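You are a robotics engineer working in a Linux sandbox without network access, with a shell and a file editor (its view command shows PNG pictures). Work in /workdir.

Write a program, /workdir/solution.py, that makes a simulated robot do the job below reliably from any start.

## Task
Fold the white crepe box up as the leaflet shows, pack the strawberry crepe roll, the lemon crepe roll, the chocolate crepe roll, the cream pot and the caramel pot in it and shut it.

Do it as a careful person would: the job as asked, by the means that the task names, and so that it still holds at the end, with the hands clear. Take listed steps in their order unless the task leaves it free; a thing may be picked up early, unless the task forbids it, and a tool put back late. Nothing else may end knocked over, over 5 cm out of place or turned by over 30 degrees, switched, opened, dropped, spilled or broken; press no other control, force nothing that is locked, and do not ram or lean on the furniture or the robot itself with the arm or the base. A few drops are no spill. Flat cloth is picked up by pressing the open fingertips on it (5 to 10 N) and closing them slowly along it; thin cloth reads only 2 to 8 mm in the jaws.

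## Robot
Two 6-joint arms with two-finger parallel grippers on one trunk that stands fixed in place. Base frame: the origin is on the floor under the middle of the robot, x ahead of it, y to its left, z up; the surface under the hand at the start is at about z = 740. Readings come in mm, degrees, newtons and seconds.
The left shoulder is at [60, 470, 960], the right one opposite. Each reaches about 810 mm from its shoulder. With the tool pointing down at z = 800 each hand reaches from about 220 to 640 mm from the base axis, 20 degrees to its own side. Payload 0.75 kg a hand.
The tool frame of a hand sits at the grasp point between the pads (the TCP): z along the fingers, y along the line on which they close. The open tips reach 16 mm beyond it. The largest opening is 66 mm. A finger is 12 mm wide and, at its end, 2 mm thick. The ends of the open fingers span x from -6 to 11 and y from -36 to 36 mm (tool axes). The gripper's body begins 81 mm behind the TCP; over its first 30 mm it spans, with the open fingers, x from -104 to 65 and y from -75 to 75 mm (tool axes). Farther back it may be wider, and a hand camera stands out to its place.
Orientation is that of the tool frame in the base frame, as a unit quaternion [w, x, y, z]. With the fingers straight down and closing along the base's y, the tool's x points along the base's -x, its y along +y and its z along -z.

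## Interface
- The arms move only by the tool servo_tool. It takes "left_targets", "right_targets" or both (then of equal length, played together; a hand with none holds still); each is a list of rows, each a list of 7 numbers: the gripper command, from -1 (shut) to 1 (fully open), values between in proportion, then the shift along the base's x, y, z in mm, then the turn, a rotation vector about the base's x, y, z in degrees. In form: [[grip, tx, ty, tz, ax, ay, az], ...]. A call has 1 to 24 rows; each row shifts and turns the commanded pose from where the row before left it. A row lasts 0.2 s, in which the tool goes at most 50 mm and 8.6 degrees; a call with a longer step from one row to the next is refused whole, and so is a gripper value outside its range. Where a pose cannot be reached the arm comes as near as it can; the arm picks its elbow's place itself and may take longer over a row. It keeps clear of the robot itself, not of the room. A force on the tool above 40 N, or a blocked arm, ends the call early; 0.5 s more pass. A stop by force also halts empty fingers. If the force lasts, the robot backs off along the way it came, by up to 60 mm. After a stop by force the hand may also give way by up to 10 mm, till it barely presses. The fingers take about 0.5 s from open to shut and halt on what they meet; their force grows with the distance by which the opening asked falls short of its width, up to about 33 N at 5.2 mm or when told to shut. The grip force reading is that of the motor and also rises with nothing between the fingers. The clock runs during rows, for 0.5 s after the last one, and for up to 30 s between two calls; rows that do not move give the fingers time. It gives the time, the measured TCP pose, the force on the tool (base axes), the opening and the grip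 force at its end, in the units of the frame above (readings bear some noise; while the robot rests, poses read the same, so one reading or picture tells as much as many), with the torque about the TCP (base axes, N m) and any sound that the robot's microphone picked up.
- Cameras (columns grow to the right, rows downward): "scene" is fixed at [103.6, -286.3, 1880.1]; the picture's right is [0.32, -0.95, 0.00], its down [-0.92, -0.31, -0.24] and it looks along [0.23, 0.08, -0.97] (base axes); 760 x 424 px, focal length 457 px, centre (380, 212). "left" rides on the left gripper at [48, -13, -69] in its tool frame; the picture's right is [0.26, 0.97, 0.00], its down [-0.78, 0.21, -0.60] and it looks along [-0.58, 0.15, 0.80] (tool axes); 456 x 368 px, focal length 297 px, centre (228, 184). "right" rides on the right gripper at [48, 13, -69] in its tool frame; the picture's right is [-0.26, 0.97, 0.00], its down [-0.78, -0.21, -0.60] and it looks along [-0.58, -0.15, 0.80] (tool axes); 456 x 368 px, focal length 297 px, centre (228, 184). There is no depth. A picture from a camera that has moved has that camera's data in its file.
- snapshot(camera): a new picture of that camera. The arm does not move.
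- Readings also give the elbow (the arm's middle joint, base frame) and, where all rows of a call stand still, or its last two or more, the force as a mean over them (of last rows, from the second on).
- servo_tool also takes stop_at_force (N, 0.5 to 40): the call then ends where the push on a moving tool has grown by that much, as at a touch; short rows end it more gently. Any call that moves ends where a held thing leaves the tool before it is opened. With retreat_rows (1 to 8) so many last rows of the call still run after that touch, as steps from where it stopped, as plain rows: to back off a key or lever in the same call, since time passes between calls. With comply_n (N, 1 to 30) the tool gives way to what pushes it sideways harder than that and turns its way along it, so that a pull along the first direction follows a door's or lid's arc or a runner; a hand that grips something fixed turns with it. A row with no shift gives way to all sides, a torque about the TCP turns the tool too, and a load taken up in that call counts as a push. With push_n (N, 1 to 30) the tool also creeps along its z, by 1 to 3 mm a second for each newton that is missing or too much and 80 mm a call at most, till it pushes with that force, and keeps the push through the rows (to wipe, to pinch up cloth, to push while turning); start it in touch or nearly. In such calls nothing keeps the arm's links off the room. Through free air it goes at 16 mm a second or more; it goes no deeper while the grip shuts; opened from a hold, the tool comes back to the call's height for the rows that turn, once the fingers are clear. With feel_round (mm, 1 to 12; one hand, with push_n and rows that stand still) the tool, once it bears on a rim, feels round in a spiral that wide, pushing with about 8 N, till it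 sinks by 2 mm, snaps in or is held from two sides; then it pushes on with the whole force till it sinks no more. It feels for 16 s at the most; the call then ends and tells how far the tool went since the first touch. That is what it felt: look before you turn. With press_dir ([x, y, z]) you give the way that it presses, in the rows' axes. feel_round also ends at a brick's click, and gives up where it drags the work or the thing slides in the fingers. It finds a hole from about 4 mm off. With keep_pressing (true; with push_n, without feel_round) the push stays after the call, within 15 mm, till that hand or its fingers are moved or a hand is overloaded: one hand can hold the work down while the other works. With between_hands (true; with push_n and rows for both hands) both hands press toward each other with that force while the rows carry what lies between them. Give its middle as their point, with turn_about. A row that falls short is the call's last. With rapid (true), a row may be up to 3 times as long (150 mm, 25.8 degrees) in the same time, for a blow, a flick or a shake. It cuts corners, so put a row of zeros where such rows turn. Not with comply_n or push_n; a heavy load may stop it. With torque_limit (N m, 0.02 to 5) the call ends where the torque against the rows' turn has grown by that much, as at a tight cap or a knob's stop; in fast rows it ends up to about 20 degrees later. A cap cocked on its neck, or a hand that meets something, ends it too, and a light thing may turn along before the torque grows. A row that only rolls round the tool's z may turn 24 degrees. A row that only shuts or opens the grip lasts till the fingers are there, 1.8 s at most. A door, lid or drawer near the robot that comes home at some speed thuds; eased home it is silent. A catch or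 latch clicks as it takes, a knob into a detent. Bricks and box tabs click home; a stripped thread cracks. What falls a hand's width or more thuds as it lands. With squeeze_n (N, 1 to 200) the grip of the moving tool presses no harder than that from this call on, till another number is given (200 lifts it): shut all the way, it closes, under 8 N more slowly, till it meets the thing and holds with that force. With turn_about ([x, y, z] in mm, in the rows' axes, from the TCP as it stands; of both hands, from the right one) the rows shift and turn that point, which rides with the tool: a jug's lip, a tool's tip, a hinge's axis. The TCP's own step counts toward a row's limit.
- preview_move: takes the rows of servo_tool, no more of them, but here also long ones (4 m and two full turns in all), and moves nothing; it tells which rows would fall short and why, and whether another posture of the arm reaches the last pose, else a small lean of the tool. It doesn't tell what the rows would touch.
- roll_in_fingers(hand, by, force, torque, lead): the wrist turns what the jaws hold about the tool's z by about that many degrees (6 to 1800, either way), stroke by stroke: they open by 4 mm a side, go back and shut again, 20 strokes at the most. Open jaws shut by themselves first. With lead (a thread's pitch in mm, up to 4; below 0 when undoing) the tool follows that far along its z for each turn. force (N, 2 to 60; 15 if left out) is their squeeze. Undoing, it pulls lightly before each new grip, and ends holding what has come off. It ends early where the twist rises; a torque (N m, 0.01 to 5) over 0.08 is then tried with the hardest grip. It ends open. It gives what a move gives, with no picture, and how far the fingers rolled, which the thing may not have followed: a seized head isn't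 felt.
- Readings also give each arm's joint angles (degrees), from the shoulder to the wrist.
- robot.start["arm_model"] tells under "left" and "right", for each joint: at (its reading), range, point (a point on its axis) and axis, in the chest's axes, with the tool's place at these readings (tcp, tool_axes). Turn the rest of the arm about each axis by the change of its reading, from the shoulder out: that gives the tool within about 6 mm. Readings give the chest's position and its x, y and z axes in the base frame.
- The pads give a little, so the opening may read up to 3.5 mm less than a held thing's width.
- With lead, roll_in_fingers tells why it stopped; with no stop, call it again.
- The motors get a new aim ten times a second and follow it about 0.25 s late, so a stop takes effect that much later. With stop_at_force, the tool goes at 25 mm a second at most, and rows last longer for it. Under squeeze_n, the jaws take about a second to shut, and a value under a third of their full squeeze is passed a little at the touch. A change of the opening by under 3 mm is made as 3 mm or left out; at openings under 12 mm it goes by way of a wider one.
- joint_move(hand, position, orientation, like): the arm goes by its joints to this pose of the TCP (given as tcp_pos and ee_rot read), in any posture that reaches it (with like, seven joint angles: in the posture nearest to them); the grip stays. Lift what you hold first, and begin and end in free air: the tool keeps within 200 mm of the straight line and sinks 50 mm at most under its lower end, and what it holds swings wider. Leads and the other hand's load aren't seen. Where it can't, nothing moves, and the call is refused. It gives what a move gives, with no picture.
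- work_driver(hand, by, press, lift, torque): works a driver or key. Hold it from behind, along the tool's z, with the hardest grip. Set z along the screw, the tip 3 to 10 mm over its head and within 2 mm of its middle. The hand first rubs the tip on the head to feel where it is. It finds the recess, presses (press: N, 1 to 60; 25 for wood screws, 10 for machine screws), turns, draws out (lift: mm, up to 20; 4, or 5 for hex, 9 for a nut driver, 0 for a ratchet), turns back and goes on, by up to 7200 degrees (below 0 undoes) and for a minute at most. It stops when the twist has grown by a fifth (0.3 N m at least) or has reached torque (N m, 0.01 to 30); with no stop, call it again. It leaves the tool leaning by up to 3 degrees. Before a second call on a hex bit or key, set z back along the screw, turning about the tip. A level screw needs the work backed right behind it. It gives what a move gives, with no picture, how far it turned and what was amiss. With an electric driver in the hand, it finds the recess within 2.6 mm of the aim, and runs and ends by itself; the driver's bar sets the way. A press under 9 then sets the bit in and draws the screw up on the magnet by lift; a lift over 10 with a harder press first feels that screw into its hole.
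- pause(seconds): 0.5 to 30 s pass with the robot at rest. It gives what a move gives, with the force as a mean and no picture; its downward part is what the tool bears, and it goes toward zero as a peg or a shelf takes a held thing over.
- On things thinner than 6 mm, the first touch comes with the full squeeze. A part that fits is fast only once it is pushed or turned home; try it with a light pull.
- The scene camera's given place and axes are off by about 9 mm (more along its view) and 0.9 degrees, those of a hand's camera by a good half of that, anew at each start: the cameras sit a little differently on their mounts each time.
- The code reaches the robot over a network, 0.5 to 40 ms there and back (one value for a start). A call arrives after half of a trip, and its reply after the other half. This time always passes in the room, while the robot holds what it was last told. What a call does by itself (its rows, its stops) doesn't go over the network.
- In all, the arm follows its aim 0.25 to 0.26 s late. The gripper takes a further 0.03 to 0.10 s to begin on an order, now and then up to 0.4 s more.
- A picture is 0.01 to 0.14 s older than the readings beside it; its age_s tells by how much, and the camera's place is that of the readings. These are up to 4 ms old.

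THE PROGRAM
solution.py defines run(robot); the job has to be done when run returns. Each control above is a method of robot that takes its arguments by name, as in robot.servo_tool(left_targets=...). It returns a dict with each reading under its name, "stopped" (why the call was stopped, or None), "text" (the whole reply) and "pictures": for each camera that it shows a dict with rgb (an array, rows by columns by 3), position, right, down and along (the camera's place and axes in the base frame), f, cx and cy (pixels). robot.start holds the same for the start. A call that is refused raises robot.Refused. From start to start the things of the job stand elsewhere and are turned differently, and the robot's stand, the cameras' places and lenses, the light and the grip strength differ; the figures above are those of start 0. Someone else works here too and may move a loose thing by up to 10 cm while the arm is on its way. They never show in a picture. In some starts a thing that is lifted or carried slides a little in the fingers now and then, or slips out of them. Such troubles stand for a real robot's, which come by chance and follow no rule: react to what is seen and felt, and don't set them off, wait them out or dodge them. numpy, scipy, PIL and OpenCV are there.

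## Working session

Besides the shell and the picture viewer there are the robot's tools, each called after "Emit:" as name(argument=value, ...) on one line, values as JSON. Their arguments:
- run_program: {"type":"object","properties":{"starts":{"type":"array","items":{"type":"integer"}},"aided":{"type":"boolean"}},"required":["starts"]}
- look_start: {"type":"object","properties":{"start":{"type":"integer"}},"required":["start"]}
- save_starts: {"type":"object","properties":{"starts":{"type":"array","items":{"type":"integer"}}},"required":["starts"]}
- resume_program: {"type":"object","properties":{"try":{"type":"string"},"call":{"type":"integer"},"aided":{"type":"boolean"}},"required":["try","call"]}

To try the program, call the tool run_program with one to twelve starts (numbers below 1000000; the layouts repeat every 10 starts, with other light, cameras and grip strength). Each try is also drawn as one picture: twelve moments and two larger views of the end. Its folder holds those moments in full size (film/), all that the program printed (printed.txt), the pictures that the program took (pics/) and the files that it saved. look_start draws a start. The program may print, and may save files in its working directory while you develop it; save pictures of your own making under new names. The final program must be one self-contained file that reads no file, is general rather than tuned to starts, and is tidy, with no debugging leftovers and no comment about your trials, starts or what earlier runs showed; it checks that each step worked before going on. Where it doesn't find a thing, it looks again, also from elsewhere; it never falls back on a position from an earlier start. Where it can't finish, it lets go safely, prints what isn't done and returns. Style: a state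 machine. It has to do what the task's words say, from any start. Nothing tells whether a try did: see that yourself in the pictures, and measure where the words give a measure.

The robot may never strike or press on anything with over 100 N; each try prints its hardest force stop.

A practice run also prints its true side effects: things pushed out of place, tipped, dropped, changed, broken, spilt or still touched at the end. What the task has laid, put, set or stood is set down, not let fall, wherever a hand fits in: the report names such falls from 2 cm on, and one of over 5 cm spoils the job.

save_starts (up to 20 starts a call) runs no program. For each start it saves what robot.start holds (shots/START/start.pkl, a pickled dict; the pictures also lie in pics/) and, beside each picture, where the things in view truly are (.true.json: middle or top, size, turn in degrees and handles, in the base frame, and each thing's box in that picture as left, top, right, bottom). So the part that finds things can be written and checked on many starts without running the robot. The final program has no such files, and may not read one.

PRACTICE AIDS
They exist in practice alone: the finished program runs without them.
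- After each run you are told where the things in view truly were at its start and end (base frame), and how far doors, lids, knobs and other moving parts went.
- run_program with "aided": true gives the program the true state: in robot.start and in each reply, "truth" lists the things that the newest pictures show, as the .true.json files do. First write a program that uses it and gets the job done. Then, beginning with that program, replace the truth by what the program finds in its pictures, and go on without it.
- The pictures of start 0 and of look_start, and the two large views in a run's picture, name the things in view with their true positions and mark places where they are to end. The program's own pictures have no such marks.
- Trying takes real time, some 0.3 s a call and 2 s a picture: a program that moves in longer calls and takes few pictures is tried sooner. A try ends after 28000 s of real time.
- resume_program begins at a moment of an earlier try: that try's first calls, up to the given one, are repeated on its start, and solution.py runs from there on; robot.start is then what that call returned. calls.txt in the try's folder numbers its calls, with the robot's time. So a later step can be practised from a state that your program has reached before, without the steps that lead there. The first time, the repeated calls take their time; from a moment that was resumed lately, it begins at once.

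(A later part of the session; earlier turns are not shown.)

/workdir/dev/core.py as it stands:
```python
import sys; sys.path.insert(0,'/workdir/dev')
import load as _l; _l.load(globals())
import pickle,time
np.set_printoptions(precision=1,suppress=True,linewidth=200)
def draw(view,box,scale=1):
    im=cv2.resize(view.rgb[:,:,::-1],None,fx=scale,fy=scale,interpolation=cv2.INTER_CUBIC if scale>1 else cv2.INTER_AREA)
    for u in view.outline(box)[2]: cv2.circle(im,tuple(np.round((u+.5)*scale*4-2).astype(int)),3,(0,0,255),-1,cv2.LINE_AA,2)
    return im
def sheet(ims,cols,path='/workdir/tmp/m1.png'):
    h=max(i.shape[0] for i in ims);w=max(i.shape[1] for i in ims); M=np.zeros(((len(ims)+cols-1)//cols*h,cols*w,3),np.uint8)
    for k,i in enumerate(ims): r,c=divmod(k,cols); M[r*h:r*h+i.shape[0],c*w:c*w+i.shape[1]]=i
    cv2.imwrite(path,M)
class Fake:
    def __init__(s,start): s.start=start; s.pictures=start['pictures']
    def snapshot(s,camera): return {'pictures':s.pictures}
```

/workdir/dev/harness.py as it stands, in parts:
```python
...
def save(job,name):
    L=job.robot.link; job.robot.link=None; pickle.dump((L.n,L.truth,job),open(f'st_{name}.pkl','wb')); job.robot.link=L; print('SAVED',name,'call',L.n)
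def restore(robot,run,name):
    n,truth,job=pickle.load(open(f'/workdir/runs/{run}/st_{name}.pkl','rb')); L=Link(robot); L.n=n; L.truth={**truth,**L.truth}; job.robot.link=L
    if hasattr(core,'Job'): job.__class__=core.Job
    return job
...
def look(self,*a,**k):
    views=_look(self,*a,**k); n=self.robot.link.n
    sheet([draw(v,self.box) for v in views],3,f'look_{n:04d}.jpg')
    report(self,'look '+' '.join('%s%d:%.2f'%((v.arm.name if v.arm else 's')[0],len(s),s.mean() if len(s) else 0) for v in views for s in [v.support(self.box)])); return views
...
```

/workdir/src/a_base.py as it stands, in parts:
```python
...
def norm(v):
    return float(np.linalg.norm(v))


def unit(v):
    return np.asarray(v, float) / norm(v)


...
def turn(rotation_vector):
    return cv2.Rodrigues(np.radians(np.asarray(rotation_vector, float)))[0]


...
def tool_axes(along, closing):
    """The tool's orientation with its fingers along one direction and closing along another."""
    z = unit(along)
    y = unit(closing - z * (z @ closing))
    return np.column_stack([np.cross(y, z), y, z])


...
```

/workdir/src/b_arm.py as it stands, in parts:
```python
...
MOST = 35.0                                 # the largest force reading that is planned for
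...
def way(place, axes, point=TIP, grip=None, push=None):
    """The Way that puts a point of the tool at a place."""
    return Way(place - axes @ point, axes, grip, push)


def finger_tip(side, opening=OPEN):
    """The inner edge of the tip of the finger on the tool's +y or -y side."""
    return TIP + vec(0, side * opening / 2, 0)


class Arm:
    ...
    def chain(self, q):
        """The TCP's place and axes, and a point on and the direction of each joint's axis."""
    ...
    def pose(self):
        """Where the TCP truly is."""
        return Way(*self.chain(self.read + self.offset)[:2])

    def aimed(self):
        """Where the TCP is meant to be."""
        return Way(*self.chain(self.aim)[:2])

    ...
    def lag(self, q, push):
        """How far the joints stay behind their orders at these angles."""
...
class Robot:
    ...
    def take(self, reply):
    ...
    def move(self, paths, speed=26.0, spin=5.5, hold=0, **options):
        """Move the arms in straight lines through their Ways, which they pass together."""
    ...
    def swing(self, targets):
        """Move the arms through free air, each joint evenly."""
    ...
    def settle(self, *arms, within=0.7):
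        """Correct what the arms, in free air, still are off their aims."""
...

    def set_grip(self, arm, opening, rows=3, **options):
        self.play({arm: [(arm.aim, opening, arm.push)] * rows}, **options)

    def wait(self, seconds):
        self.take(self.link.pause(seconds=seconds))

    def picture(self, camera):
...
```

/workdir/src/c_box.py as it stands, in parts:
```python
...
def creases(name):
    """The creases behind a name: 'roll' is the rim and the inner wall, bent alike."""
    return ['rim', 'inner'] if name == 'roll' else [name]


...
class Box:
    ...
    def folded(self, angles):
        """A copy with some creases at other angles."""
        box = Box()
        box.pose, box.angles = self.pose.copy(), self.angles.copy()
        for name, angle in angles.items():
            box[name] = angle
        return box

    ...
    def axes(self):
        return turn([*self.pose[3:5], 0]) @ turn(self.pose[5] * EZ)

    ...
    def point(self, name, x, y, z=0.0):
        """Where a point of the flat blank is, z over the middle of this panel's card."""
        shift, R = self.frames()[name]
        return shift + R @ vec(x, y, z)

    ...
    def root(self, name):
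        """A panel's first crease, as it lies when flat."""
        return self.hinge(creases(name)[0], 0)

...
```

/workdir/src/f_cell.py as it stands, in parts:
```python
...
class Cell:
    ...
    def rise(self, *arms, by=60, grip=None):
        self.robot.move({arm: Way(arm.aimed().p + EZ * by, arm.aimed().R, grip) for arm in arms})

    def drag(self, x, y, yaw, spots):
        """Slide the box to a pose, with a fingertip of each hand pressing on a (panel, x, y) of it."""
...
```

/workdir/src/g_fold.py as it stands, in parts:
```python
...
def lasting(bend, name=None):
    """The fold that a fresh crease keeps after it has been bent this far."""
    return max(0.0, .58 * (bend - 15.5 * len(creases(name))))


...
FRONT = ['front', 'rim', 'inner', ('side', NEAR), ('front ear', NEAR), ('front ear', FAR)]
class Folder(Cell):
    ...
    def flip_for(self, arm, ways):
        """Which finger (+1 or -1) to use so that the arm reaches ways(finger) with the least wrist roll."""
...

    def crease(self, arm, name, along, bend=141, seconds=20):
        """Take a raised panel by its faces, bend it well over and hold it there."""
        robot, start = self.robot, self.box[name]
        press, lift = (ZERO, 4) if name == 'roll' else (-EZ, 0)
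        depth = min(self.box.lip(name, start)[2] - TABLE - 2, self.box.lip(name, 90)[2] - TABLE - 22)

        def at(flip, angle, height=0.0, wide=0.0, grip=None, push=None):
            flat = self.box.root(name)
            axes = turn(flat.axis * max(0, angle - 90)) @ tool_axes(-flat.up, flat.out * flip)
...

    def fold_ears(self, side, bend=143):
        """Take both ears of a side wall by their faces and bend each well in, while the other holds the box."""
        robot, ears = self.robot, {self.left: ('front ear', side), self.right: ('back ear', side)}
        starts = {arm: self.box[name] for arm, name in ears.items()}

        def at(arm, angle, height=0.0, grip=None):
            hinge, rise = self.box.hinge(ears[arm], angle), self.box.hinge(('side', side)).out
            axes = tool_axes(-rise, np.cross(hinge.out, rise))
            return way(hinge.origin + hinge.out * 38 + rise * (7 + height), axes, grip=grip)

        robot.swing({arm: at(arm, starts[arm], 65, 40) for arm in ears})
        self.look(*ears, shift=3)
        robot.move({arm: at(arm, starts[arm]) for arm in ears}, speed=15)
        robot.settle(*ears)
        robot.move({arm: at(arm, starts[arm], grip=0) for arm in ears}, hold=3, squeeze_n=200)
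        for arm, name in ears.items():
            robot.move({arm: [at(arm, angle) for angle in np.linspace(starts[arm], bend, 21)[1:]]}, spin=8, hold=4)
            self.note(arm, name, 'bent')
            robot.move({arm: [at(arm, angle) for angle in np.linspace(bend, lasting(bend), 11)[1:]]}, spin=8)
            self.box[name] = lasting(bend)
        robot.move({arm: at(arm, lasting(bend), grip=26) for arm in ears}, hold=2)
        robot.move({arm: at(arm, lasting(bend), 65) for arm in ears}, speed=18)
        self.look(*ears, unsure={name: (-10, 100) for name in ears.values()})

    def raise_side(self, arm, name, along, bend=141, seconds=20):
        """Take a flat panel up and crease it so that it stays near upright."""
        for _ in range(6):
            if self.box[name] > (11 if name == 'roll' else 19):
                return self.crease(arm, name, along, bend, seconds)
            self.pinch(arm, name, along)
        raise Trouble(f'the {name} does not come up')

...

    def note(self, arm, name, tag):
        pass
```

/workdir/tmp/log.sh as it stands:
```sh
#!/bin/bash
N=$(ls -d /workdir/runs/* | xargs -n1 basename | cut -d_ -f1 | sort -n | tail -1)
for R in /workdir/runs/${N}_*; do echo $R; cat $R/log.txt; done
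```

Emit:
resume_program(try="049_start3", call=231, aided=true)

```text
start 3: the program ran to its end; ended at 426 s after 24 calls; force stops 0; side effects: takeaway is still touched; takeaway roll is still touched; picture: runs/052_start3/film.png
truly, at the start (base frame, mm): white crepe box middle [446.0, 94.0, 741.0], turned -174.0 degrees; strawberry crepe roll middle [510.0, 460.0, 750.0], turned 2.0 degrees; white crepe box inside top [446.0, 93.0, 743.0], turned -174.0 degrees; lemon crepe roll middle [376.0, 347.0, 750.0], turned 18.0 degrees; chocolate crepe roll middle [641.0, -338.0, 750.0], turned 161.0 degrees; cream pot middle [482.0, -394.0, 750.0], turned 10.0 degrees; caramel pot middle [545.0, -498.0, 750.0], turned -169.0 degrees; white crepe box right side middle [319.0, 81.0, 741.0], turned to 0.0 degrees (shut 90.0, open 0.0); white crepe box right back ear middle [332.0, -51.0, 741.0], turned to 0.0 degrees (shut 90.0, open 0.0); white crepe box right lid wing middle [356.0, -181.0, 741.0], turned to 0.0 degrees (shut 90.0, open 0.0); white crepe box right front ear middle [305.0, 213.0, 741.0], turned to -0.0 degrees (shut 90.0, open 0.0); white crepe box back wall middle [460.0, -38.0, 741.0], turned to -0.0 degrees (shut 90.0, open 0.0); white crepe box front wall middle [433.0, 227.0, 741.0], turned to -0.0 degrees (shut 90.0, open 0.0); white crepe box lid middle [473.0, -166.0, 741.0], turned to 0.0 degrees (shut 90.0, open 0.0); white crepe box wall top middle [430.0, 257.0, 741.0], turned to -0.0 degrees (shut 90.0, open 0.0); white crepe box inner wall middle [427.0, 286.0, 741.0], turned to 0.0 degrees (shut 90.0, open 0.0)
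truly, at the end (base frame, mm): white crepe box middle [380.0, 3.0, 741.0], turned 178.0 degrees; strawberry crepe roll middle [510.0, 460.0, 750.0], turned 2.0 degrees; white crepe box inside top [380.0, 1.0, 743.0], turned 178.0 degrees; lemon crepe roll middle [375.0, 350.0, 750.0], turned 16.0 degrees; chocolate crepe roll middle [641.0, -338.0, 750.0], turned 161.0 degrees; cream pot middle [483.0, -406.0, 750.0], turned 21.0 degrees; caramel pot middle [545.0, -498.0, 750.0], turned -169.0 degrees; white crepe box inner wall middle [383.0, 81.0, 808.0], turned to 69.1 degrees (shut 90.0, open 0.0); white crepe box wall top middle [384.0, 107.0, 798.0], turned to 2.9 degrees (shut 90.0, open 0.0); white crepe box front wall middle [384.0, 108.0, 768.0], turned to 92.6 degrees (shut 90.0, open 0.0); white crepe box left front ear middle [462.0, 97.0, 773.0], turned to 102.9 degrees (shut 90.0, open 0.0); white crepe box back wall middle [375.0, -130.0, 741.0], turned to 0.1 degrees (shut 90.0, open 0.0); white crepe box left side middle [487.0, -1.0, 768.0], turned to 78.7 degrees (shut 90.0, open 0.0); white crepe box left back ear middle [455.0, -112.0, 773.0], turned to 73.4 degrees (shut 90.0, open 0.0); white crepe box right side middle [272.0, 7.0, 767.0], turned to 74.9 degrees (shut 90.0, open 0.0); white crepe box right back ear middle [295.0, -105.0, 774.0], turned to 75.5 degrees (shut 90.0, open 0.0)
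truly, parts that move: white crepe box right side turns from 90 (shut) to 0 (open) degrees: 0 at the start, 0 to 81.3 on the way, 74.9 at the end; white crepe box right back ear turns from 90 (shut) to 0 (open) degrees: 0 at the start, 0 to 75.5 on the way, 75.5 at the end; white crepe box right lid wing turns from 90 (shut) to 0 (open) degrees: 0 at the start, 0 to 0 on the way, 0 at the end; white crepe box right front ear turns from 90 (shut) to 0 (open) degrees: -0 at the start, -0 to 99.3 on the way, 99.3 at the end; white crepe box back wall turns from 90 (shut) to 0 (open) degrees: -0 at the start, -0 to 0.1 on the way, 0.1 at the end; white crepe box front wall turns from 90 (shut) to 0 (open) degrees: -0 at the start, -0 to 92.6 on the way, 92.6 at the end; white crepe box lid turns from 90 (shut) to 0 (open) degrees: 0 at the start, 0 to 0 on the way, 0 at the end; white crepe box wall top turns from 90 (shut) to 0 (open) degrees: -0 at the start, -0 to 4 on the way, 2.9 at the end
```

```bash
cd /workdir; tmp/log.sh | cut -c1-260
```

```text
/workdir/runs/052_start3
[233 t399] look l60:0.80 r26:0.85 box [378.3   3.4  -0.4] [376.0, 5.0, 742.0] 180.0  rim=4/4 inner=71/72 sN=82/82 feN=70/71 beN=76/76 sF=86/85 feF=75/75 beF=74/73
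[241 t409] look l83:0.41 box [379.    5.1  -0.6] [377.0, 6.0, 741.0] 180.0  rim=5/4 inner=73/72 sN=82/81 feN=70/71 beN=76/76 sF=86/85 feF=75/75 beF=75/73
[244] under l at [386.2 153.6 765. ] err [5.9 8.3 1.1] F [-6.9  5.9  6. ] ex [  5.4 -10.6 -11.9] op 65.3 front=0.3 rim=4.0 inner=72.0 sN=81.3 feN=71.1 feF=74.9
[245] lifted l at [383.4 144.6 783.6] err [ 3.1  5.9 -4.5] F [ 1.1  4.7 -9.5] ex [-3.1 -1.2  4. ] op 65.9 front=18.2 rim=4.0 inner=72.0 sN=81.3 feN=71.1 feF=74.9
[246] lifted l at [384.2 132.  804. ] err [ 4.   7.8 -3.2] F [-3.6  9.6 -3.4] ex [ 2.8 -9.6 -2.6] op 65.9 front=41.0 rim=4.0 inner=72.0 sN=78.2 feN=73.5 feF=77.5
[247] lifted l at [383.3 101.6 823.7] err [ 3.3 -1.3  5.2] F [-7.1  8.6  8.3] ex [-1.3 -2.3 -5. ] op 65.6 front=76.5 rim=4.0 inner=72.0 sN=75.2 feN=85.4 feF=86.5
[249 t421] look l61:0.52 box [379.7   3.   -0.7] [377.0, 6.0, 741.0] 179.0  front=12/13 rim=5/4 inner=73/72 sN=82/75 feN=70/74 beN=76/76 sF=82/80 feF=76/76 beF=75/73
[250] up l at [392.2 133.5 805.4] err [11.2 12.9  2.8] F [-8.3 17.3  7.2] ex [  3.3 -13.9  -6.2] op 65.9 front=40.1 rim=2.9 inner=71.9 sN=75.2 feN=73.6 feF=76.0
[251] up l at [390.  103.7 823.1] err [ 9.1 -0.9 13.8] F [-2.6  8.4  8.7] ex [-0.7 -4.6 -7.4] op 65.3 front=73.0 rim=2.9 inner=71.9 sN=74.4 feN=84.0 feF=85.3
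[252] up l at [389.   82.2 824. ] err [ 8.2 -4.5 13.3] F [-4.7  8.4 15.3] ex [ -1.3  -3.5 -11.1] op 64.6 front=92.6 rim=2.9 inner=69.1 sN=74.9 feN=99.0 feF=102.5
[252] holder r at [380.6 -19.8 742.5] err [ 2.9 -3.7 -0.1] F [-0.8 -4.6 25.4] ex [  2.5   8.1 -26.3] op 0.0
SAVED frontup call 252
[255 t426] look l57:0.70 r0:0.00 s248:0.85 box [382.2  -1.8  -2. ] [380.0, 3.0, 741.0] 178.0  front=90/93 rim=4/3 inner=72/69 sN=73/75 feN=72/99 beN=75/76 sF=81/79 feF=76/103 beF=75/73
```

```bash
cd /workdir; python3 - <<'E'
s=open('src/g_fold.py').read()
s=s.replace("""    def note(self, arm, name, tag):""","""    def fork(self):
        robot, box, arm, hold = self.robot, self.box, self.left, self.hold
        outward = box.axes[:, 1]
        start = box['roll']

        def at(total, slack=0.0):
            rim = np.interp(total, (start, 180), (box['rim'], 90))
            inner = box.folded({'front': 90, 'rim': rim, 'inner': total - rim}).point('inner', 0, 166.3 + 40, -CARD / 2)
            outer = box.at(0, 106.5 + CARD / 2, min(45, inner[2] - TABLE))
            opening = norm(outer - inner)
            closing = unit(outer - inner)
            push = -outward * np.interp(total, (110, 175), (7, 1)) - EZ * 8
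            return way(outer, tool_axes(-EZ + closing * closing[2], closing), finger_tip(1, opening + slack), opening + slack, push)

        def play(path, **options):
            braces = [hold._replace(push=-22 * EZ - .7 * outward * (step.push @ outward)) for step in path]
            robot.move({arm: path, self.right: braces}, **options)

        play([at(start, 14)], speed=4)
        self.note(arm, FRONT, 'start')
        for a, b in ((start, 100), (100, 120), (120, 140), (140, 160), (160, 170), (170, 180)):
            play([at(total) for total in np.linspace(a, b, 7)], speed=4, spin=3)
            self.note(arm, FRONT, 'fork %d' % b)
        play([at(180)._replace(grip=0)], hold=4)
        self.note(arm, FRONT, 'shut')
        print(robot.heard)
        play([at(180, 25)], hold=4)
        self.note(arm, FRONT, 'open')

    def note(self, arm, name, tag):""")
open('src/g_fold.py','w').write(s)
E
cat > solution.py <<'E'
import sys; sys.path.insert(0,'/workdir/dev')
from harness import *
@experiment
def run(robot):
    j=restore(robot,'052_start3','frontup'); r=j.robot; L,R=r.arms
    j.box.pose[[0,1,5]]=380,3,-2
    j.box['front']=90
    j.fork(); save(j,'forked'); j.rise(L,by=70); j.look(L,'scene')
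E
```

```text
(no output)
```

Emit:
resume_program(try="052_start3", call=252, aided=true)

```text
start 3: the program ran to its end; ended at 435 s after 4 calls; force stops 1, the hardest at 45 N; side effects: takeaway is still touched; takeaway roll is still touched; takeaway inner is still touched; picture: runs/053_start3/film.png
truly, at the start (base frame, mm): white crepe box middle [446.0, 94.0, 741.0], turned -174.0 degrees; strawberry crepe roll middle [510.0, 460.0, 750.0], turned 2.0 degrees; white crepe box inside top [446.0, 93.0, 743.0], turned -174.0 degrees; lemon crepe roll middle [376.0, 347.0, 750.0], turned 18.0 degrees; chocolate crepe roll middle [641.0, -338.0, 750.0], turned 161.0 degrees; cream pot middle [482.0, -394.0, 750.0], turned 10.0 degrees; caramel pot middle [545.0, -498.0, 750.0], turned -169.0 degrees; white crepe box right side middle [319.0, 81.0, 741.0], turned to 0.0 degrees (shut 90.0, open 0.0); white crepe box right back ear middle [332.0, -51.0, 741.0], turned to 0.0 degrees (shut 90.0, open 0.0); white crepe box right lid wing middle [356.0, -181.0, 741.0], turned to 0.0 degrees (shut 90.0, open 0.0); white crepe box right front ear middle [305.0, 213.0, 741.0], turned to -0.0 degrees (shut 90.0, open 0.0); white crepe box back wall middle [460.0, -38.0, 741.0], turned to -0.0 degrees (shut 90.0, open 0.0); white crepe box front wall middle [433.0, 227.0, 741.0], turned to -0.0 degrees (shut 90.0, open 0.0); white crepe box lid middle [473.0, -166.0, 741.0], turned to 0.0 degrees (shut 90.0, open 0.0); white crepe box wall top middle [430.0, 257.0, 741.0], turned to -0.0 degrees (shut 90.0, open 0.0); white crepe box inner wall middle [427.0, 286.0, 741.0], turned to 0.0 degrees (shut 90.0, open 0.0)
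truly, at the end (base frame, mm): white crepe box middle [380.0, 2.0, 741.0], turned 178.0 degrees; strawberry crepe roll middle [510.0, 460.0, 750.0], turned 2.0 degrees; white crepe box inside top [380.0, 1.0, 743.0], turned 178.0 degrees; lemon crepe roll middle [375.0, 350.0, 750.0], turned 16.0 degrees; chocolate crepe roll middle [641.0, -338.0, 750.0], turned 161.0 degrees; cream pot middle [483.0, -406.0, 750.0], turned 21.0 degrees; caramel pot middle [545.0, -498.0, 750.0], turned -169.0 degrees; white crepe box inner wall middle [383.0, 71.0, 801.0], turned to 70.6 degrees (shut 90.0, open 0.0); white crepe box wall top middle [384.0, 98.0, 797.0], turned to 7.7 degrees (shut 90.0, open 0.0); white crepe box front wall middle [384.0, 104.0, 768.0], turned to 100.7 degrees (shut 90.0, open 0.0); white crepe box left front ear middle [474.0, 80.0, 773.0], turned to 137.4 degrees (shut 90.0, open 0.0); white crepe box back wall middle [375.0, -131.0, 741.0], turned to 0.0 degrees (shut 90.0, open 0.0); white crepe box right front ear middle [293.0, 88.0, 773.0], turned to 136.7 degrees (shut 90.0, open 0.0); white crepe box left side middle [490.0, -2.0, 767.0], turned to 71.7 degrees (shut 90.0, open 0.0); white crepe box right side middle [270.0, 7.0, 767.0], turned to 71.3 degrees (shut 90.0, open 0.0); white crepe box right back ear middle [293.0, -105.0, 776.0], turned to 75.4 degrees (shut 90.0, open 0.0)
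truly, parts that move: white crepe box right side turns from 90 (shut) to 0 (open) degrees: 0 at the start, 0 to 81.3 on the way, 71.3 at the end; white crepe box right back ear turns from 90 (shut) to 0 (open) degrees: 0 at the start, 0 to 75.5 on the way, 75.4 at the end; white crepe box right lid wing turns from 90 (shut) to 0 (open) degrees: 0 at the start, 0 to 0 on the way, 0 at the end; white crepe box right front ear turns from 90 (shut) to 0 (open) degrees: -0 at the start, -0 to 136.7 on the way, 136.7 at the end; white crepe box back wall turns from 90 (shut) to 0 (open) degrees: -0 at the start, -0 to 0.1 on the way, 0 at the end; white crepe box front wall turns from 90 (shut) to 0 (open) degrees: -0 at the start, -0 to 101.5 on the way, 100.7 at the end; white crepe box lid turns from 90 (shut) to 0 (open) degrees: 0 at the start, 0 to 0 on the way, 0 at the end; white crepe box wall top turns from 90 (shut) to 0 (open) degrees: -0 at the start, -0 to 7.7 on the way, 7.7 at the end
ABORTED
```

```bash
cd /workdir; tmp/log.sh | cut -c1-260
```

```text
/workdir/runs/053_start3
[253] start l at [388.4  74.3 819.2] err [  5.5 -10.3  17.6] F [-7.  10.  24.7] ex [ -0.4  -5.1 -16.8] op 64.6 front=96.5 rim=5.1 inner=69.1 sN=74.3 feN=119.5 feF=127.7
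[254] fork 100 l at [387.5  75.6 806.4] err [  4.5 -13.5  16.2] F [-4.8  6.6 19.9] ex [-9.3  6.3 -4.3] op 44.5 front=100.4 rim=5.7 inner=68.5 sN=71.4 feN=135.0 feF=130.3
[255] fork 120 l at [387.3  73.2 802.4] err [  4.3 -17.3  21.2] F [ 1.7 -2.1 24.6] ex [ -8.1   6.4 -15.2] op 41.6 front=101.5 rim=6.9 inner=68.5 sN=70.0 feN=136.7 feF=133.6
!! 256 ['stops so far: 1, the hardest at 45 N', 'stopped in row 7 (left hand): the force on the tool passed its limit at 45 N (the readings are from after the stop); the commanded pose is now the measured one']
y", line 220, in fork
    play([at(total) for total in np.linspace(a, b, 7)], speed=4, spin=3)
    ~~~~^^^^^^^^^^^^^^^^^^^^^^^^^^^^^^^^^^^^^^^^^^^^^^^^^^^^^^^^^^^^^^^^
  File "/workdir/src/g_fold.py", line 215, in play
    robot.move({arm: path, self.right: braces}, **options)
    ~~~~~~~~~~^^^^^^^^^^^^^^^^^^^^^^^^^^^^^^^^^^^^^^^^^^^^
  File "/workdir/src/b_arm.py", line 221, in move
    self.play({arm: path + path[-1:] * hold for arm, path in steps.items()}, **options)
    ~~~~~~~~~^^^^^^^^^^^^^^^^^^^^^^^^^^^^^^^^^^^^^^^^^^^^^^^^^^^^^^^^^^^^^^^^^^^^^^^^^^
  File "/workdir/src/b_arm.py", line 200, in play
    raise (Slipped if 'left the tool' in why else Trouble)(f'the move was stopped: {why}')
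core.Trouble: the move was stopped: stopped in row 7 (left hand): the force on the tool passed its limit at 45 N (the readings are from after the stop); the commanded pose is now the measured one
```

```bash
cd /workdir; python3 - <<'E'
s=open('src/g_fold.py').read()
s=s.replace("def fold_ears(self, side, bend=143):","def fold_ears(self, side, bend=143, seconds=(0, 0)):")
s=s.replace("""        for arm, name in ears.items():
            robot.move({arm: [at(arm, angle) for angle in np.linspace(starts[arm], bend, 21)[1:]]}, spin=8, hold=4)
""","""        for (arm, name), span in zip(ears.items(), seconds):
            robot.move({arm: [at(arm, angle) for angle in np.linspace(starts[arm], bend, 21)[1:]]}, spin=8, hold=4)
            robot.wait(span)
""")
open('src/g_fold.py','w').write(s)
s=open('src/b_arm.py').read()
s=s.replace("""        self.take(self.link.pause(seconds=seconds))
""","""        count = int(np.ceil(seconds / 30))
        for _ in range(count):
            self.take(self.link.pause(seconds=seconds / count))
""")
open('src/b_arm.py','w').write(s)
E
cat > solution.py <<'E'
import sys; sys.path.insert(0,'/workdir/dev')
from harness import *
@experiment
def run(robot):
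    j=restore(robot,'049_start3','placed2'); r=j.robot; L,R=r.arms
    j.box['rim']=4; j.box['inner']=72
    j.box['front ear',FAR]=j.box['back ear',FAR]=-10
    t=time.time(); j.fold_ears(NEAR,140,(15,30)); print(time.time()-t); j.fold_ears(FAR,140,(60,120)); print(time.time()-t); save(j,'ears')
    r.wait(60); j.look(L,R,'scene')
E
```

```text
(no output)
```

Emit:
resume_program(try="049_start3", call=201, aided=true)

```text
start 3: the program ran to its end; ended at 689 s after 43 calls; force stops 0; side effects: none; picture: runs/054_start3/film.png
truly, at the start (base frame, mm): white crepe box middle [446.0, 94.0, 741.0], turned -174.0 degrees; strawberry crepe roll middle [510.0, 460.0, 750.0], turned 2.0 degrees; white crepe box inside top [446.0, 93.0, 743.0], turned -174.0 degrees; lemon crepe roll middle [376.0, 347.0, 750.0], turned 18.0 degrees; chocolate crepe roll middle [641.0, -338.0, 750.0], turned 161.0 degrees; cream pot middle [482.0, -394.0, 750.0], turned 10.0 degrees; caramel pot middle [545.0, -498.0, 750.0], turned -169.0 degrees; white crepe box right side middle [319.0, 81.0, 741.0], turned to 0.0 degrees (shut 90.0, open 0.0); white crepe box right back ear middle [332.0, -51.0, 741.0], turned to 0.0 degrees (shut 90.0, open 0.0); white crepe box right lid wing middle [356.0, -181.0, 741.0], turned to 0.0 degrees (shut 90.0, open 0.0); white crepe box right front ear middle [305.0, 213.0, 741.0], turned to -0.0 degrees (shut 90.0, open 0.0); white crepe box back wall middle [460.0, -38.0, 741.0], turned to -0.0 degrees (shut 90.0, open 0.0); white crepe box front wall middle [433.0, 227.0, 741.0], turned to -0.0 degrees (shut 90.0, open 0.0); white crepe box lid middle [473.0, -166.0, 741.0], turned to 0.0 degrees (shut 90.0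, open 0.0); white crepe box wall top middle [430.0, 257.0, 741.0], turned to -0.0 degrees (shut 90.0, open 0.0); white crepe box inner wall middle [427.0, 286.0, 741.0], turned to 0.0 degrees (shut 90.0, open 0.0)
truly, at the end (base frame, mm): white crepe box middle [375.0, 7.0, 742.0], turned -180.0 degrees; strawberry crepe roll middle [510.0, 460.0, 750.0], turned 2.0 degrees; white crepe box inside top [375.0, 6.0, 743.0], turned -180.0 degrees; lemon crepe roll middle [375.0, 350.0, 750.0], turned 16.0 degrees; chocolate crepe roll middle [641.0, -338.0, 750.0], turned 161.0 degrees; cream pot middle [483.0, -406.0, 750.0], turned 21.0 degrees; caramel pot middle [545.0, -498.0, 750.0], turned -169.0 degrees; white crepe box left back ear middle [451.0, -104.0, 770.0], turned to 72.1 degrees (shut 90.0, open 0.0); white crepe box left front ear middle [449.0, 120.0, 770.0], turned to 72.9 degrees (shut 90.0, open 0.0); white crepe box inner wall middle [373.0, 180.0, 768.0], turned to 71.8 degrees (shut 90.0, open 0.0); white crepe box back wall middle [376.0, -126.0, 742.0], turned to -0.0 degrees (shut 90.0, open 0.0); white crepe box front wall middle [374.0, 141.0, 742.0], turned to 0.5 degrees (shut 90.0, open 0.0); white crepe box left side middle [478.0, 8.0, 768.0], turned to 86.6 degrees (shut 90.0, open 0.0); white crepe box wall top middle [373.0, 170.0, 742.0], turned to 3.8 degrees (shut 90.0, open 0.0); white crepe box right back ear middle [298.0, -105.0, 772.0], turned to 73.5 degrees (shut 90.0, open 0.0); white crepe box right front ear middle [296.0, 119.0, 772.0], turned to 70.9 degrees (shut 90.0, open 0.0)
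truly, parts that move: white crepe box right side turns from 90 (shut) to 0 (open) degrees: 0 at the start, 0 to 84.6 on the way, 81.5 at the end; white crepe box right back ear turns from 90 (shut) to 0 (open) degrees: 0 at the start, -1.1 to 140.2 on the way, 73.5 at the end; white crepe box right lid wing turns from 90 (shut) to 0 (open) degrees: 0 at the start, 0 to 0.5 on the way, 0.5 at the end; white crepe box right front ear turns from 90 (shut) to 0 (open) degrees: -0 at the start, -1.2 to 138.6 on the way, 70.9 at the end; white crepe box back wall turns from 90 (shut) to 0 (open) degrees: -0 at the start, -1.4 to 1.9 on the way, -0 at the end; white crepe box front wall turns from 90 (shut) to 0 (open) degrees: -0 at the start, -1.4 to 2 on the way, 0.5 at the end; white crepe box lid turns from 90 (shut) to 0 (open) degrees: 0 at the start, -0.1 to 0 on the way, 0 at the end; white crepe box wall top turns from 90 (shut) to 0 (open) degrees: -0 at the start, -1.3 to 14.9 on the way, 3.8 at the end
```

```bash
cd /workdir; tmp/log.sh | cut -c1-260
```

```text
/workdir/runs/054_start3
[204 t348] look l122:0.83 r119:0.90 box [372.7   6.1   1.4] [372.0, 8.0, 741.0] -179.0  rim=4/4 inner=72/72 sN=83/80 sF=85/86 feF=-10/-10 beF=-10/-10
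[210] bent l at [293.1  77.7 777.7] err [ 3.5 -0.3 -0.4] F [-1.6  6.7  3.3] ex [ 12.2 -20.4 -44.1] op 1.9 feN=138.6
[213] bent r at [295.  -71.  777.5] err [ 1.8 -1.2 -0.7] F [-0.4 -2.6  0.9] ex [ 2.2  4.5 -8.8] op 1.9 beN=140.2
[218 t417] look l64:0.85 r32:0.77 box [373.3   5.8   1.1] [372.0, 6.0, 742.0] -179.0  rim=3/4 inner=71/72 sN=82/82 feN=73/71 beN=74/73 sF=85/86 feF=-10/-10 beF=-10/-10
132.87813758850098
[221 t420] look l105:0.76 r120:0.81 box [374.1   5.5   0.8] [372.0, 6.0, 742.0] -179.0  rim=3/4 inner=71/72 sN=82/82 feN=73/71 beN=74/73 sF=88/86 feF=-9/-10 beF=-11/-10
[228] bent l at [452.3  76.5 780.1] err [ 0.8 -4.1  3.8] F [-0.8 -0.7  2. ] ex [-12.1  13.5  15.5] op 1.9 feF=141.5
[234] bent r at [452.1 -65.1 777.2] err [-1.4  2.3  0.9] F [-0.3  0.6  1.4] ex [-4.3 -4.8  4.2] op 1.9 beF=139.3
[239 t627] look l65:0.78 r29:0.92 box [377.2   5.6   0.6] [375.0, 7.0, 742.0] -180.0  rim=3/4 inner=71/72 sN=82/82 feN=73/71 beN=74/74 sF=87/87 feF=73/73 beF=72/72
500.04448676109314
SAVED ears call 239
[244 t689] look l60:0.73 r41:0.88 s233:0.80 box [377.2   5.9   0.5] [375.0, 7.0, 742.0] -180.0  rim=4/4 inner=71/72 sN=79/82 feN=72/71 beN=76/74 sF=87/87 feF=74/73 beF=72/72
```

```bash
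cd /workdir; for r in 04[2-8]; do for d in runs/${r}_*; do echo $d; grep -A3 -E "\] (bent)" $d/log.txt | cut -c1-200; done; done; python3 - <<'E'
import glob,json
print(open('runs/048_start3/calls.txt').read()[:1500])
E
```

```text
runs/042_start0
runs/043_start0
runs/044_start0
runs/045_start0
runs/046_start3
runs/047_start3
runs/048_start3
[82] bent l at [332.8 164.3 751.8] err [ 0.7 -1.4 -2.1] rot [-0.1 -1.  -0.1] F [-10.8   7.   13.5] op 2.6 sN=135.9
[83] held l at [334.  163.8 751.9] err [ 1.9 -1.9 -2. ] rot [-0.4 -0.9 -0.1] F [-5.7  3.1 12.6] op 2.6 sN=136.2
[87 t137] look l121:0.87 box [412.8  99.8   2.3] [413.0, 102.0, 742.0] -178.0  sN=83/81 feN=-0/-1 beN=0/-1 sF=-0/1
SAVED creased-1 call 87
--
[141] bent l at [472.7 174.5 763.2] err [-0.3  2.3  1.7] rot [ 0.1  0.2 -0.1] F [-1.   0.5 22.2] op 2.2 sF=140.2
[142] held l at [470.5 174.5 760.1] err [-2.6  2.3 -1.3] rot [ 0.5  0.3 -0.4] F [ 0.4  0.4 19.1] op 1.9 sF=145.5
[146 t234] look l125:0.84 box [409.3  92.1   3.9] [403.0, 95.0, 742.0] -176.0  sN=83/80 beN=0/-1 sF=90/87 feF=0/-10 beF=0/-10
SAVED creased1 call 146
1 3.0 s servo_tool
2 3.0 s snapshot
3 9.1 s servo_tool
4 10.1 s pause
5 10.2 s snapshot
6 10.4 s snapshot
7 13.3 s servo_tool
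8 14.3 s pause
9 14.4 s snapshot
10 14.6 s snapshot
11 18.9 s servo_tool
12 19.9 s pause
13 19.9 s snapshot
14 20.3 s snapshot
15 22.5 s servo_tool
16 23.5 s pause
17 23.6 s snapshot
18 23.8 s snapshot
19 27.3 s servo_tool
20 28.4 s pause
21 28.4 s snapshot
22 28.7 s snapshot
23 31.8 s servo_tool
24 32.8 s pause
25 32.8 s snapshot
26 33.3 s snapshot
27 35.7 s servo_tool
28 36.7 s pause
29 36.8 s snapshot
30 37.1 s snapshot
31 41.2 s servo_tool
32 43.8 s servo_tool
33 44.9 s servo_tool
34 46.1 s servo_tool
35 48.6 s servo_tool
36 49.8 s servo_tool
37 51.1 s servo_tool
38 53.5 s servo_tool
39 53.5 s snapshot
40 56.9 s servo_tool
41 56.9 s snapshot
42 58.5 s servo_tool
43 59.2 s servo_tool
44 60.0 s servo_tool
45 61.3 s servo_tool
46 63.6 s servo_tool
47 65.0 s servo_tool
48 66.3 s servo_tool
49 68.3 s servo_tool
50 69.2 s servo_tool
51 70.6 s servo_tool
52 70.6 s snapshot
53 72.0 s servo_tool
54 72.8 s servo_tool
55 73.7 s servo_tool
56 75.1 s servo_tool
57 77.4 s servo_tool
58 79.0 s servo_tool
59 81.1 s servo_tool
60 83.0 s servo_tool
61 84.0 s servo_tool
62 85.7 s servo_tool
63 85.8 s snapshot
64 87.4 s servo_tool
65 88.1 s servo_tool
66 88.9 s servo_tool
67 90.2 s servo_tool
68 92.7 s servo_tool
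69 94.0 s servo_tool
70 95.7 s servo_tool
71 97.7 s servo_tool
72 98.6 s servo_tool
73 100.2 s servo_tool
74 100.2 s snapshot
75 101.0 s servo_tool
76 101.1 
```

```bash
cd /workdir; python3 - <<'E'
s=open('src/b_arm.py').read()
s=s.replace("""        count = int(np.ceil(seconds / 30))
        for _ in range(count):
            self.take(self.link.pause(seconds=seconds / count))
""","""        self.take(self.link.pause(seconds=seconds))
""")
s=s.replace("""    def set_grip(self, arm""","""    def insist(self, arm, direction, within=0.8, rounds=3):
        \"\"\"Push harder in a direction till the arm is no longer short of its aim.\"\"\"
        for _ in range(rounds):
            short = (arm.aimed().p - arm.pose().p) @ direction
            if short < within or norm(arm.force) > MOST - 5:
                break
            give = (arm.chain(arm.aim + arm.lag(arm.aim, direction) - arm.lag(arm.aim, ZERO))[0] - arm.aimed().p) @ direction
            self.play({arm: [(arm.aim, arm.grip, arm.push + direction * min(5, short / give))]})

    def set_grip(self, arm""")
open('src/b_arm.py','w').write(s)

s=open('src/g_fold.py').read()
a=s.index("    def crease(self"); b=s.index("    def fold_ears")
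s=s[:a]+'''    def crease(self, arm, name, along, bend):
        """Take a raised panel by its faces and bend it well over."""
        robot, start = self.robot, self.box[name]
        press, lift = (ZERO, 4) if name == 'roll' else (-EZ, 0)
        depth, steepest = min(self.box.lip(name, start)[2] - TABLE - 2, 18), 138

        def at(flip, angle, height=0.0, wide=0.0, grip=None, push=None):
            flat, held = self.box.root(name), np.clip(angle, 90, steepest)
            axes = turn(flat.axis * (held - 90)) @ tool_axes(-flat.up, flat.out * flip)
            edge = self.box.lip(name, angle) + flat.axis * along + flat.up * height
            if angle > steepest:
                slope = flat.out * cos(angle) + flat.up * sin(angle)
                return way(edge - slope * depth, axes, finger_tip(flip, 14), 14, push)
            opening = (depth * sin(held - angle) + CARD) / cos(held - angle)
            return way(edge, axes, finger_tip(flip, opening) - EZ * depth, opening + wide if grip is None else grip, push)

        flip = self.flip_for(arm, lambda flip: [at(flip, start), at(flip, bend), at(flip, start, 90)])
        robot.swing({arm: at(flip, start, 85, 16)})
        self.look(arm, shift=3)
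        robot.move({arm: at(flip, start, 25, 16)}, speed=15)
        robot.settle(arm)
        robot.move({arm: at(flip, start, 1, 16)}, speed=6)
        self.note(arm, name, 'down')
        robot.move({arm: [at(flip, angle, 0, -7, push=8 * press) for angle in np.linspace(start, 90, 12)]}, hold=1, squeeze_n=200)
        self.note(arm, creases(name), 'closed')
        over = np.linspace(90, bend, 17)
        robot.move({arm: [at(flip, angle, lift, grip=0, push=np.interp(angle, (90, 140), (8, 13)) * press) for angle in over[1:]]})
        self.note(arm, creases(name), 'bent')
        robot.insist(arm, -EZ)
        self.note(arm, name, 'held')
        robot.move({arm: [at(flip, angle, lift, grip=0, push=6 * press) for angle in over[-2::-1]]})
        robot.move({arm: at(flip, 90, grip=36)}, hold=2)
        robot.move({arm: at(flip, 90, 80, grip=36)})
        self.box[name] = lasting(bend, name) + 10
        ears = {(ear, name[1]): (-25, 0) for ear in ('front ear', 'back ear') if name[0] == 'side'}
        self.look(arm, unsure={name: (start, 105), **ears})

'''+s[b:]
s=s.replace("def fold_ears(self, side, bend=143, seconds=(0, 0)):","def fold_ears(self, side, bend=160):")
s=s.replace("for (arm, name), span in zip(ears.items(), seconds):","for arm, name in ears.items():").replace("            robot.wait(span)\n","")
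s=s.replace("hinge.out * 38 + rise * (7 + height)","hinge.out * 43 + rise * (9 + height)")
s=s.replace("hinge, rise = self.box.hinge(ears[arm], angle), self.box.hinge(('side', side)).out\n","""box = self.box.folded({('side', side): min(self.box['side', side], np.interp(angle, (0, 30), (105, 90)))})
            hinge, rise = box.hinge(ears[arm], angle), box.hinge(('side', side)).out
""")
s=s.replace("def raise_side(self, arm, name, along, bend=141, seconds=20):","def raise_side(self, arm, name, along, bend):").replace("self.crease(arm, name, along, bend, seconds)","self.crease(arm, name, along, bend)")
open('src/g_fold.py','w').write(s)
E
cat runs/048_start3/solution.py
cat > solution.py <<'E'
import sys; sys.path.insert(0,'/workdir/dev')
from harness import *
@experiment
def run(robot):
    j=restore(robot,'038_start3','placed'); r=j.robot; L,R=r.arms
    for s in (NEAR,FAR):
        j.raise_side(L,('side',s),-72*s,154); save(j,'creased%d'%s)
    j.raise_side(L,'roll',-18,138); save(j,'roll')
    j.drag(372,0,0,{L:('base',0,30),R:('lid',0,-260)}); j.look(L,R,shift=10); save(j,'placed2')
    j.fold_ears(NEAR); j.fold_ears(FAR); save(j,'ears')
E
```

```text
import sys; sys.path.insert(0,'/workdir/dev')
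from harness import *
@experiment
def run(robot):
    j=restore(robot,f'038_start{startno()}','placed'); r=j.robot; L,R=r.arms
    for s in (NEAR,FAR):
        n=('side',s)
        for k in range(4):
            j.pinch(L,n,-72*s,52.9)
            if j.box[n]>35: break
        save(j,f'pinched{s}')
        j.crease(L,n,-72*s,52.9); save(j,f'creased{s}')
```

Emit:
resume_program(try="038_start3", call=39, aided=true)

```text
start 3: the program ran to its end; ended at 83 s after 20 calls; force stops 1, the hardest at 40 N; side effects: none; picture: runs/055_start3/film.png
truly, at the start (base frame, mm): white crepe box middle [446.0, 94.0, 741.0], turned -174.0 degrees; strawberry crepe roll middle [510.0, 460.0, 750.0], turned 2.0 degrees; white crepe box inside top [446.0, 93.0, 743.0], turned -174.0 degrees; lemon crepe roll middle [376.0, 347.0, 750.0], turned 18.0 degrees; chocolate crepe roll middle [641.0, -338.0, 750.0], turned 161.0 degrees; cream pot middle [482.0, -394.0, 750.0], turned 10.0 degrees; caramel pot middle [545.0, -498.0, 750.0], turned -169.0 degrees; white crepe box right side middle [319.0, 81.0, 741.0], turned to 0.0 degrees (shut 90.0, open 0.0); white crepe box right back ear middle [332.0, -51.0, 741.0], turned to 0.0 degrees (shut 90.0, open 0.0); white crepe box right lid wing middle [356.0, -181.0, 741.0], turned to 0.0 degrees (shut 90.0, open 0.0); white crepe box right front ear middle [305.0, 213.0, 741.0], turned to -0.0 degrees (shut 90.0, open 0.0); white crepe box back wall middle [460.0, -38.0, 741.0], turned to -0.0 degrees (shut 90.0, open 0.0); white crepe box front wall middle [433.0, 227.0, 741.0], turned to -0.0 degrees (shut 90.0, open 0.0); white crepe box lid middle [473.0, -166.0, 741.0], turned to 0.0 degrees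 (shut 90.0, open 0.0); white crepe box wall top middle [430.0, 257.0, 741.0], turned to -0.0 degrees (shut 90.0, open 0.0); white crepe box inner wall middle [427.0, 286.0, 741.0], turned to 0.0 degrees (shut 90.0, open 0.0)
truly, at the end (base frame, mm): white crepe box middle [416.0, 101.0, 741.0], turned -176.0 degrees; strawberry crepe roll middle [510.0, 460.0, 750.0], turned 2.0 degrees; white crepe box inside top [416.0, 99.0, 743.0], turned -176.0 degrees; lemon crepe roll middle [376.0, 348.0, 750.0], turned 17.0 degrees; chocolate crepe roll middle [641.0, -338.0, 750.0], turned 161.0 degrees; cream pot middle [482.0, -394.0, 750.0], turned 10.0 degrees; caramel pot middle [545.0, -498.0, 750.0], turned -169.0 degrees; white crepe box right front ear middle [282.0, 225.0, 753.0], turned to 0.0 degrees (shut 90.0, open 0.0); white crepe box right side middle [290.0, 93.0, 753.0], turned to 26.4 degrees (shut 90.0, open 0.0); white crepe box front wall middle [407.0, 234.0, 742.0], turned to 0.9 degrees (shut 90.0, open 0.0); white crepe box wall top middle [406.0, 264.0, 742.0], turned to -0.1 degrees (shut 90.0, open 0.0); white crepe box inner wall middle [404.0, 293.0, 743.0], turned to -0.0 degrees (shut 90.0, open 0.0); white crepe box right back ear middle [299.0, -39.0, 753.0], turned to 0.0 degrees (shut 90.0, open 0.0); white crepe box back wall middle [424.0, -32.0, 742.0], turned to 0.0 degrees (shut 90.0, open 0.0); white crepe box left front ear middle [535.0, 241.0, 742.0], turned to 0.0 degrees (shut 90.0, open 0.0); white crepe box left side middle [543.0, 109.0, 742.0], turned to 0.0 degrees (shut 90.0, open 0.0)
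truly, parts that move: white crepe box right side turns from 90 (shut) to 0 (open) degrees: 0 at the start, 0 to 51.2 on the way, 26.4 at the end; white crepe box right back ear turns from 90 (shut) to 0 (open) degrees: 0 at the start, 0 to 0 on the way, 0 at the end; white crepe box right lid wing turns from 90 (shut) to 0 (open) degrees: 0 at the start, 0 to 0.1 on the way, 0.1 at the end; white crepe box right front ear turns from 90 (shut) to 0 (open) degrees: -0 at the start, -0 to -0 on the way, 0 at the end; white crepe box back wall turns from 90 (shut) to 0 (open) degrees: -0 at the start, -0 to -0 on the way, 0 at the end; white crepe box front wall turns from 90 (shut) to 0 (open) degrees: -0 at the start, -0 to 0.9 on the way, 0.9 at the end; white crepe box lid turns from 90 (shut) to 0 (open) degrees: 0 at the start, 0 to 0 on the way, -0 at the end; white crepe box wall top turns from 90 (shut) to 0 (open) degrees: -0 at the start, -0.1 to -0 on the way, -0.1 at the end
ABORTED
```

```bash
cd /workdir; tmp/log.sh | cut -c1-230
```

```text
/workdir/runs/055_start3
[41 t57] look l115:0.97 box [412.1  99.    2.3] [410.0, 101.0, 741.0] -177.0  
[46] landed l at [284.6 167.9 740.9] err [-1.2  1.8  0.3] F [-1.1  0.8 33.9] ex [ -2.    2.6 -12.7] op 65.3 sN=0.1
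[47] squeezed l at [286.  168.1 741.1] err [0.2 2.  0.5] F [-2.7  1.8 30.4] ex [ -3.7   4.2 -10.7] op 62.4 sN=0.1
[48] rolled l at [290.1 166.9 763.2] err [-5.6  0.4 -0.7] F [-8.4  6.1 24.9] ex [  2.3  -0.4 -17.9] op 49.6 sN=51.2
[52 t77] look l115:0.99 box [412.9  99.1   2.3] [411.0, 100.0, 741.0] -178.0  sN=21/21
[54 t78] look l124:1.00 box [413.   98.5   2.3] [411.0, 100.0, 741.0] -178.0  sN=22/21
[58] down l at [284.4 164.  743.4] err [-1.  -1.5  0.4] F [ 0.9 -0.8  2.3] ex [-0.   1.2  0.6] op 65.9 sN=20.7
!! 59 ['stops so far: 1, the hardest at 40 N', 'stopped in row 2 (left hand): the force on the tool passed its limit at 40 N (the readings are from after the stop); the commanded pose is now the measured one']
~~~~~^^^^^^^^^^^^^^^^^^^^^^^^
  File "/workdir/src/g_fold.py", line 102, in crease
    robot.move({arm: [at(flip, angle, 0, -7, push=8 * press) for angle in np.linspace(start, 90, 12)]}, hold=1, squeeze_n=200)
    ~~~~~~~~~~^^^^^^^^^^^^^^^^^^^^^^^^^^^^^^^^^^^^^^^^^^^^^^^^^^^^^^^^^^^^^^^^^^^^^^^^^^^^^^^^^^^^^^^^^^^^^^^^^^^^^^^^^^^^^^^^
  File "/workdir/src/b_arm.py", line 221, in move
    self.play({arm: path + path[-1:] * hold for arm, path in steps.items()}, **options)
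    ~~~~~~~~~^^^^^^^^^^^^^^^^^^^^^^^^^^^^^^^^^^^^^^^^^^^^^^^^^^^^^^^^^^^^^^^^^^^^^^^^^^
  File "/workdir/src/b_arm.py", line 200, in play
    raise (Slipped if 'left the tool' in why else Trouble)(f'the move was stopped: {why}')
core.Trouble: the move was stopped: stopped in row 2 (left hand): the force on the tool passed its limit at 40 N (the readings are from after the stop); the commanded pose is now the measured one
```

```bash
cd /workdir; python3 - <<'E'
s=open('src/g_fold.py').read()
s=s.replace("np.linspace(start, 90, 12)]}, hold=1, squeeze_n=200)","np.linspace(start, 90, 12)]}, hold=1, squeeze_n=16)")
s=s.replace("for angle in over[1:]]})","for angle in over[1:]]}, squeeze_n=200)")
s=s.replace("(11 if name == 'roll' else 19)","(14 if name == 'roll' else 27)")
open('src/g_fold.py','w').write(s)
E
sed -i "s/^    for s in (NEAR,FAR):/    for s in (NEAR,FAR):/" solution.py
```

```text
(no output)
```

Emit:
resume_program(try="038_start3", call=39, aided=true)

```text
start 3: the program ran to its end; ended at 110 s after 32 calls; force stops 0; side effects: takeaway right side is still touched; picture: runs/056_start3/film.png
truly, at the start (base frame, mm): white crepe box middle [446.0, 94.0, 741.0], turned -174.0 degrees; strawberry crepe roll middle [510.0, 460.0, 750.0], turned 2.0 degrees; white crepe box inside top [446.0, 93.0, 743.0], turned -174.0 degrees; lemon crepe roll middle [376.0, 347.0, 750.0], turned 18.0 degrees; chocolate crepe roll middle [641.0, -338.0, 750.0], turned 161.0 degrees; cream pot middle [482.0, -394.0, 750.0], turned 10.0 degrees; caramel pot middle [545.0, -498.0, 750.0], turned -169.0 degrees; white crepe box right side middle [319.0, 81.0, 741.0], turned to 0.0 degrees (shut 90.0, open 0.0); white crepe box right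 back ear middle [332.0, -51.0, 741.0], turned to 0.0 degrees (shut 90.0, open 0.0); white crepe box right lid wing middle [356.0, -181.0, 741.0], turned to 0.0 degrees (shut 90.0, open 0.0); white crepe box right front ear middle [305.0, 213.0, 741.0], turned to -0.0 degrees (shut 90.0, open 0.0); white crepe box back wall middle [460.0, -38.0, 741.0], turned to -0.0 degrees (shut 90.0, open 0.0); white crepe box front wall middle [433.0, 227.0, 741.0], turned to -0.0 degrees (shut 90.0, open 0.0); white crepe box lid middle [473.0, -166.0, 741.0], turned to 0.0 degrees (shut 90.0, open 0.0); white crepe box wall top middle [430.0, 257.0, 741.0], turned to -0.0 degrees (shut 90.0, open 0.0); white crepe box inner wall middle [427.0, 286.0, 741.0], turned to 0.0 degrees (shut 90.0, open 0.0)
truly, at the end (base frame, mm): white crepe box middle [426.0, 98.0, 741.0], turned -177.0 degrees; strawberry crepe roll middle [510.0, 460.0, 750.0], turned 2.0 degrees; white crepe box inside top [426.0, 96.0, 743.0], turned -177.0 degrees; lemon crepe roll middle [375.0, 349.0, 750.0], turned 17.0 degrees; chocolate crepe roll middle [641.0, -338.0, 750.0], turned 161.0 degrees; cream pot middle [482.0, -394.0, 750.0], turned 10.0 degrees; caramel pot middle [545.0, -498.0, 750.0], turned -169.0 degrees; white crepe box right front ear middle [335.0, 227.0, 762.0], turned to -1.4 degrees (shut 90.0, open 0.0); white crepe box right side middle [342.0, 94.0, 762.0], turned to 130.9 degrees (shut 90.0, open 0.0); white crepe box front wall middle [420.0, 231.0, 742.0], turned to 0.1 degrees (shut 90.0, open 0.0); white crepe box wall top middle [418.0, 261.0, 742.0], turned to -0.0 degrees (shut 90.0, open 0.0); white crepe box inner wall middle [417.0, 290.0, 742.0], turned to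 -0.0 degrees (shut 90.0, open 0.0); white crepe box right back ear middle [347.0, -38.0, 762.0], turned to -1.4 degrees (shut 90.0, open 0.0); white crepe box left front ear middle [547.0, 237.0, 742.0], turned to 0.0 degrees (shut 90.0, open 0.0); white crepe box left side middle [554.0, 104.0, 742.0], turned to 0.0 degrees (shut 90.0, open 0.0); white crepe box back wall middle [432.0, -35.0, 741.0], turned to 0.0 degrees (shut 90.0, open 0.0)
truly, parts that move: white crepe box right side turns from 90 (shut) to 0 (open) degrees: 0 at the start, 0 to 138.3 on the way, 130.9 at the end; white crepe box right back ear turns from 90 (shut) to 0 (open) degrees: 0 at the start, -6.1 to 0 on the way, -1.4 at the end; white crepe box right lid wing turns from 90 (shut) to 0 (open) degrees: 0 at the start, 0 to 0.1 on the way, 0.1 at the end; white crepe box right front ear turns from 90 (shut) to 0 (open) degrees: -0 at the start, -6.1 to -0 on the way, -1.4 at the end; white crepe box back wall turns from 90 (shut) to 0 (open) degrees: -0 at the start, -0 to -0 on the way, 0 at the end; white crepe box front wall turns from 90 (shut) to 0 (open) degrees: -0 at the start, -0 to 0.4 on the way, 0.1 at the end; white crepe box lid turns from 90 (shut) to 0 (open) degrees: 0 at the start, 0 to 0 on the way, -0 at the end; white crepe box wall top turns from 90 (shut) to 0 (open) degrees: -0 at the start, -0 to -0 on the way, -0 at the end
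ABORTED
```

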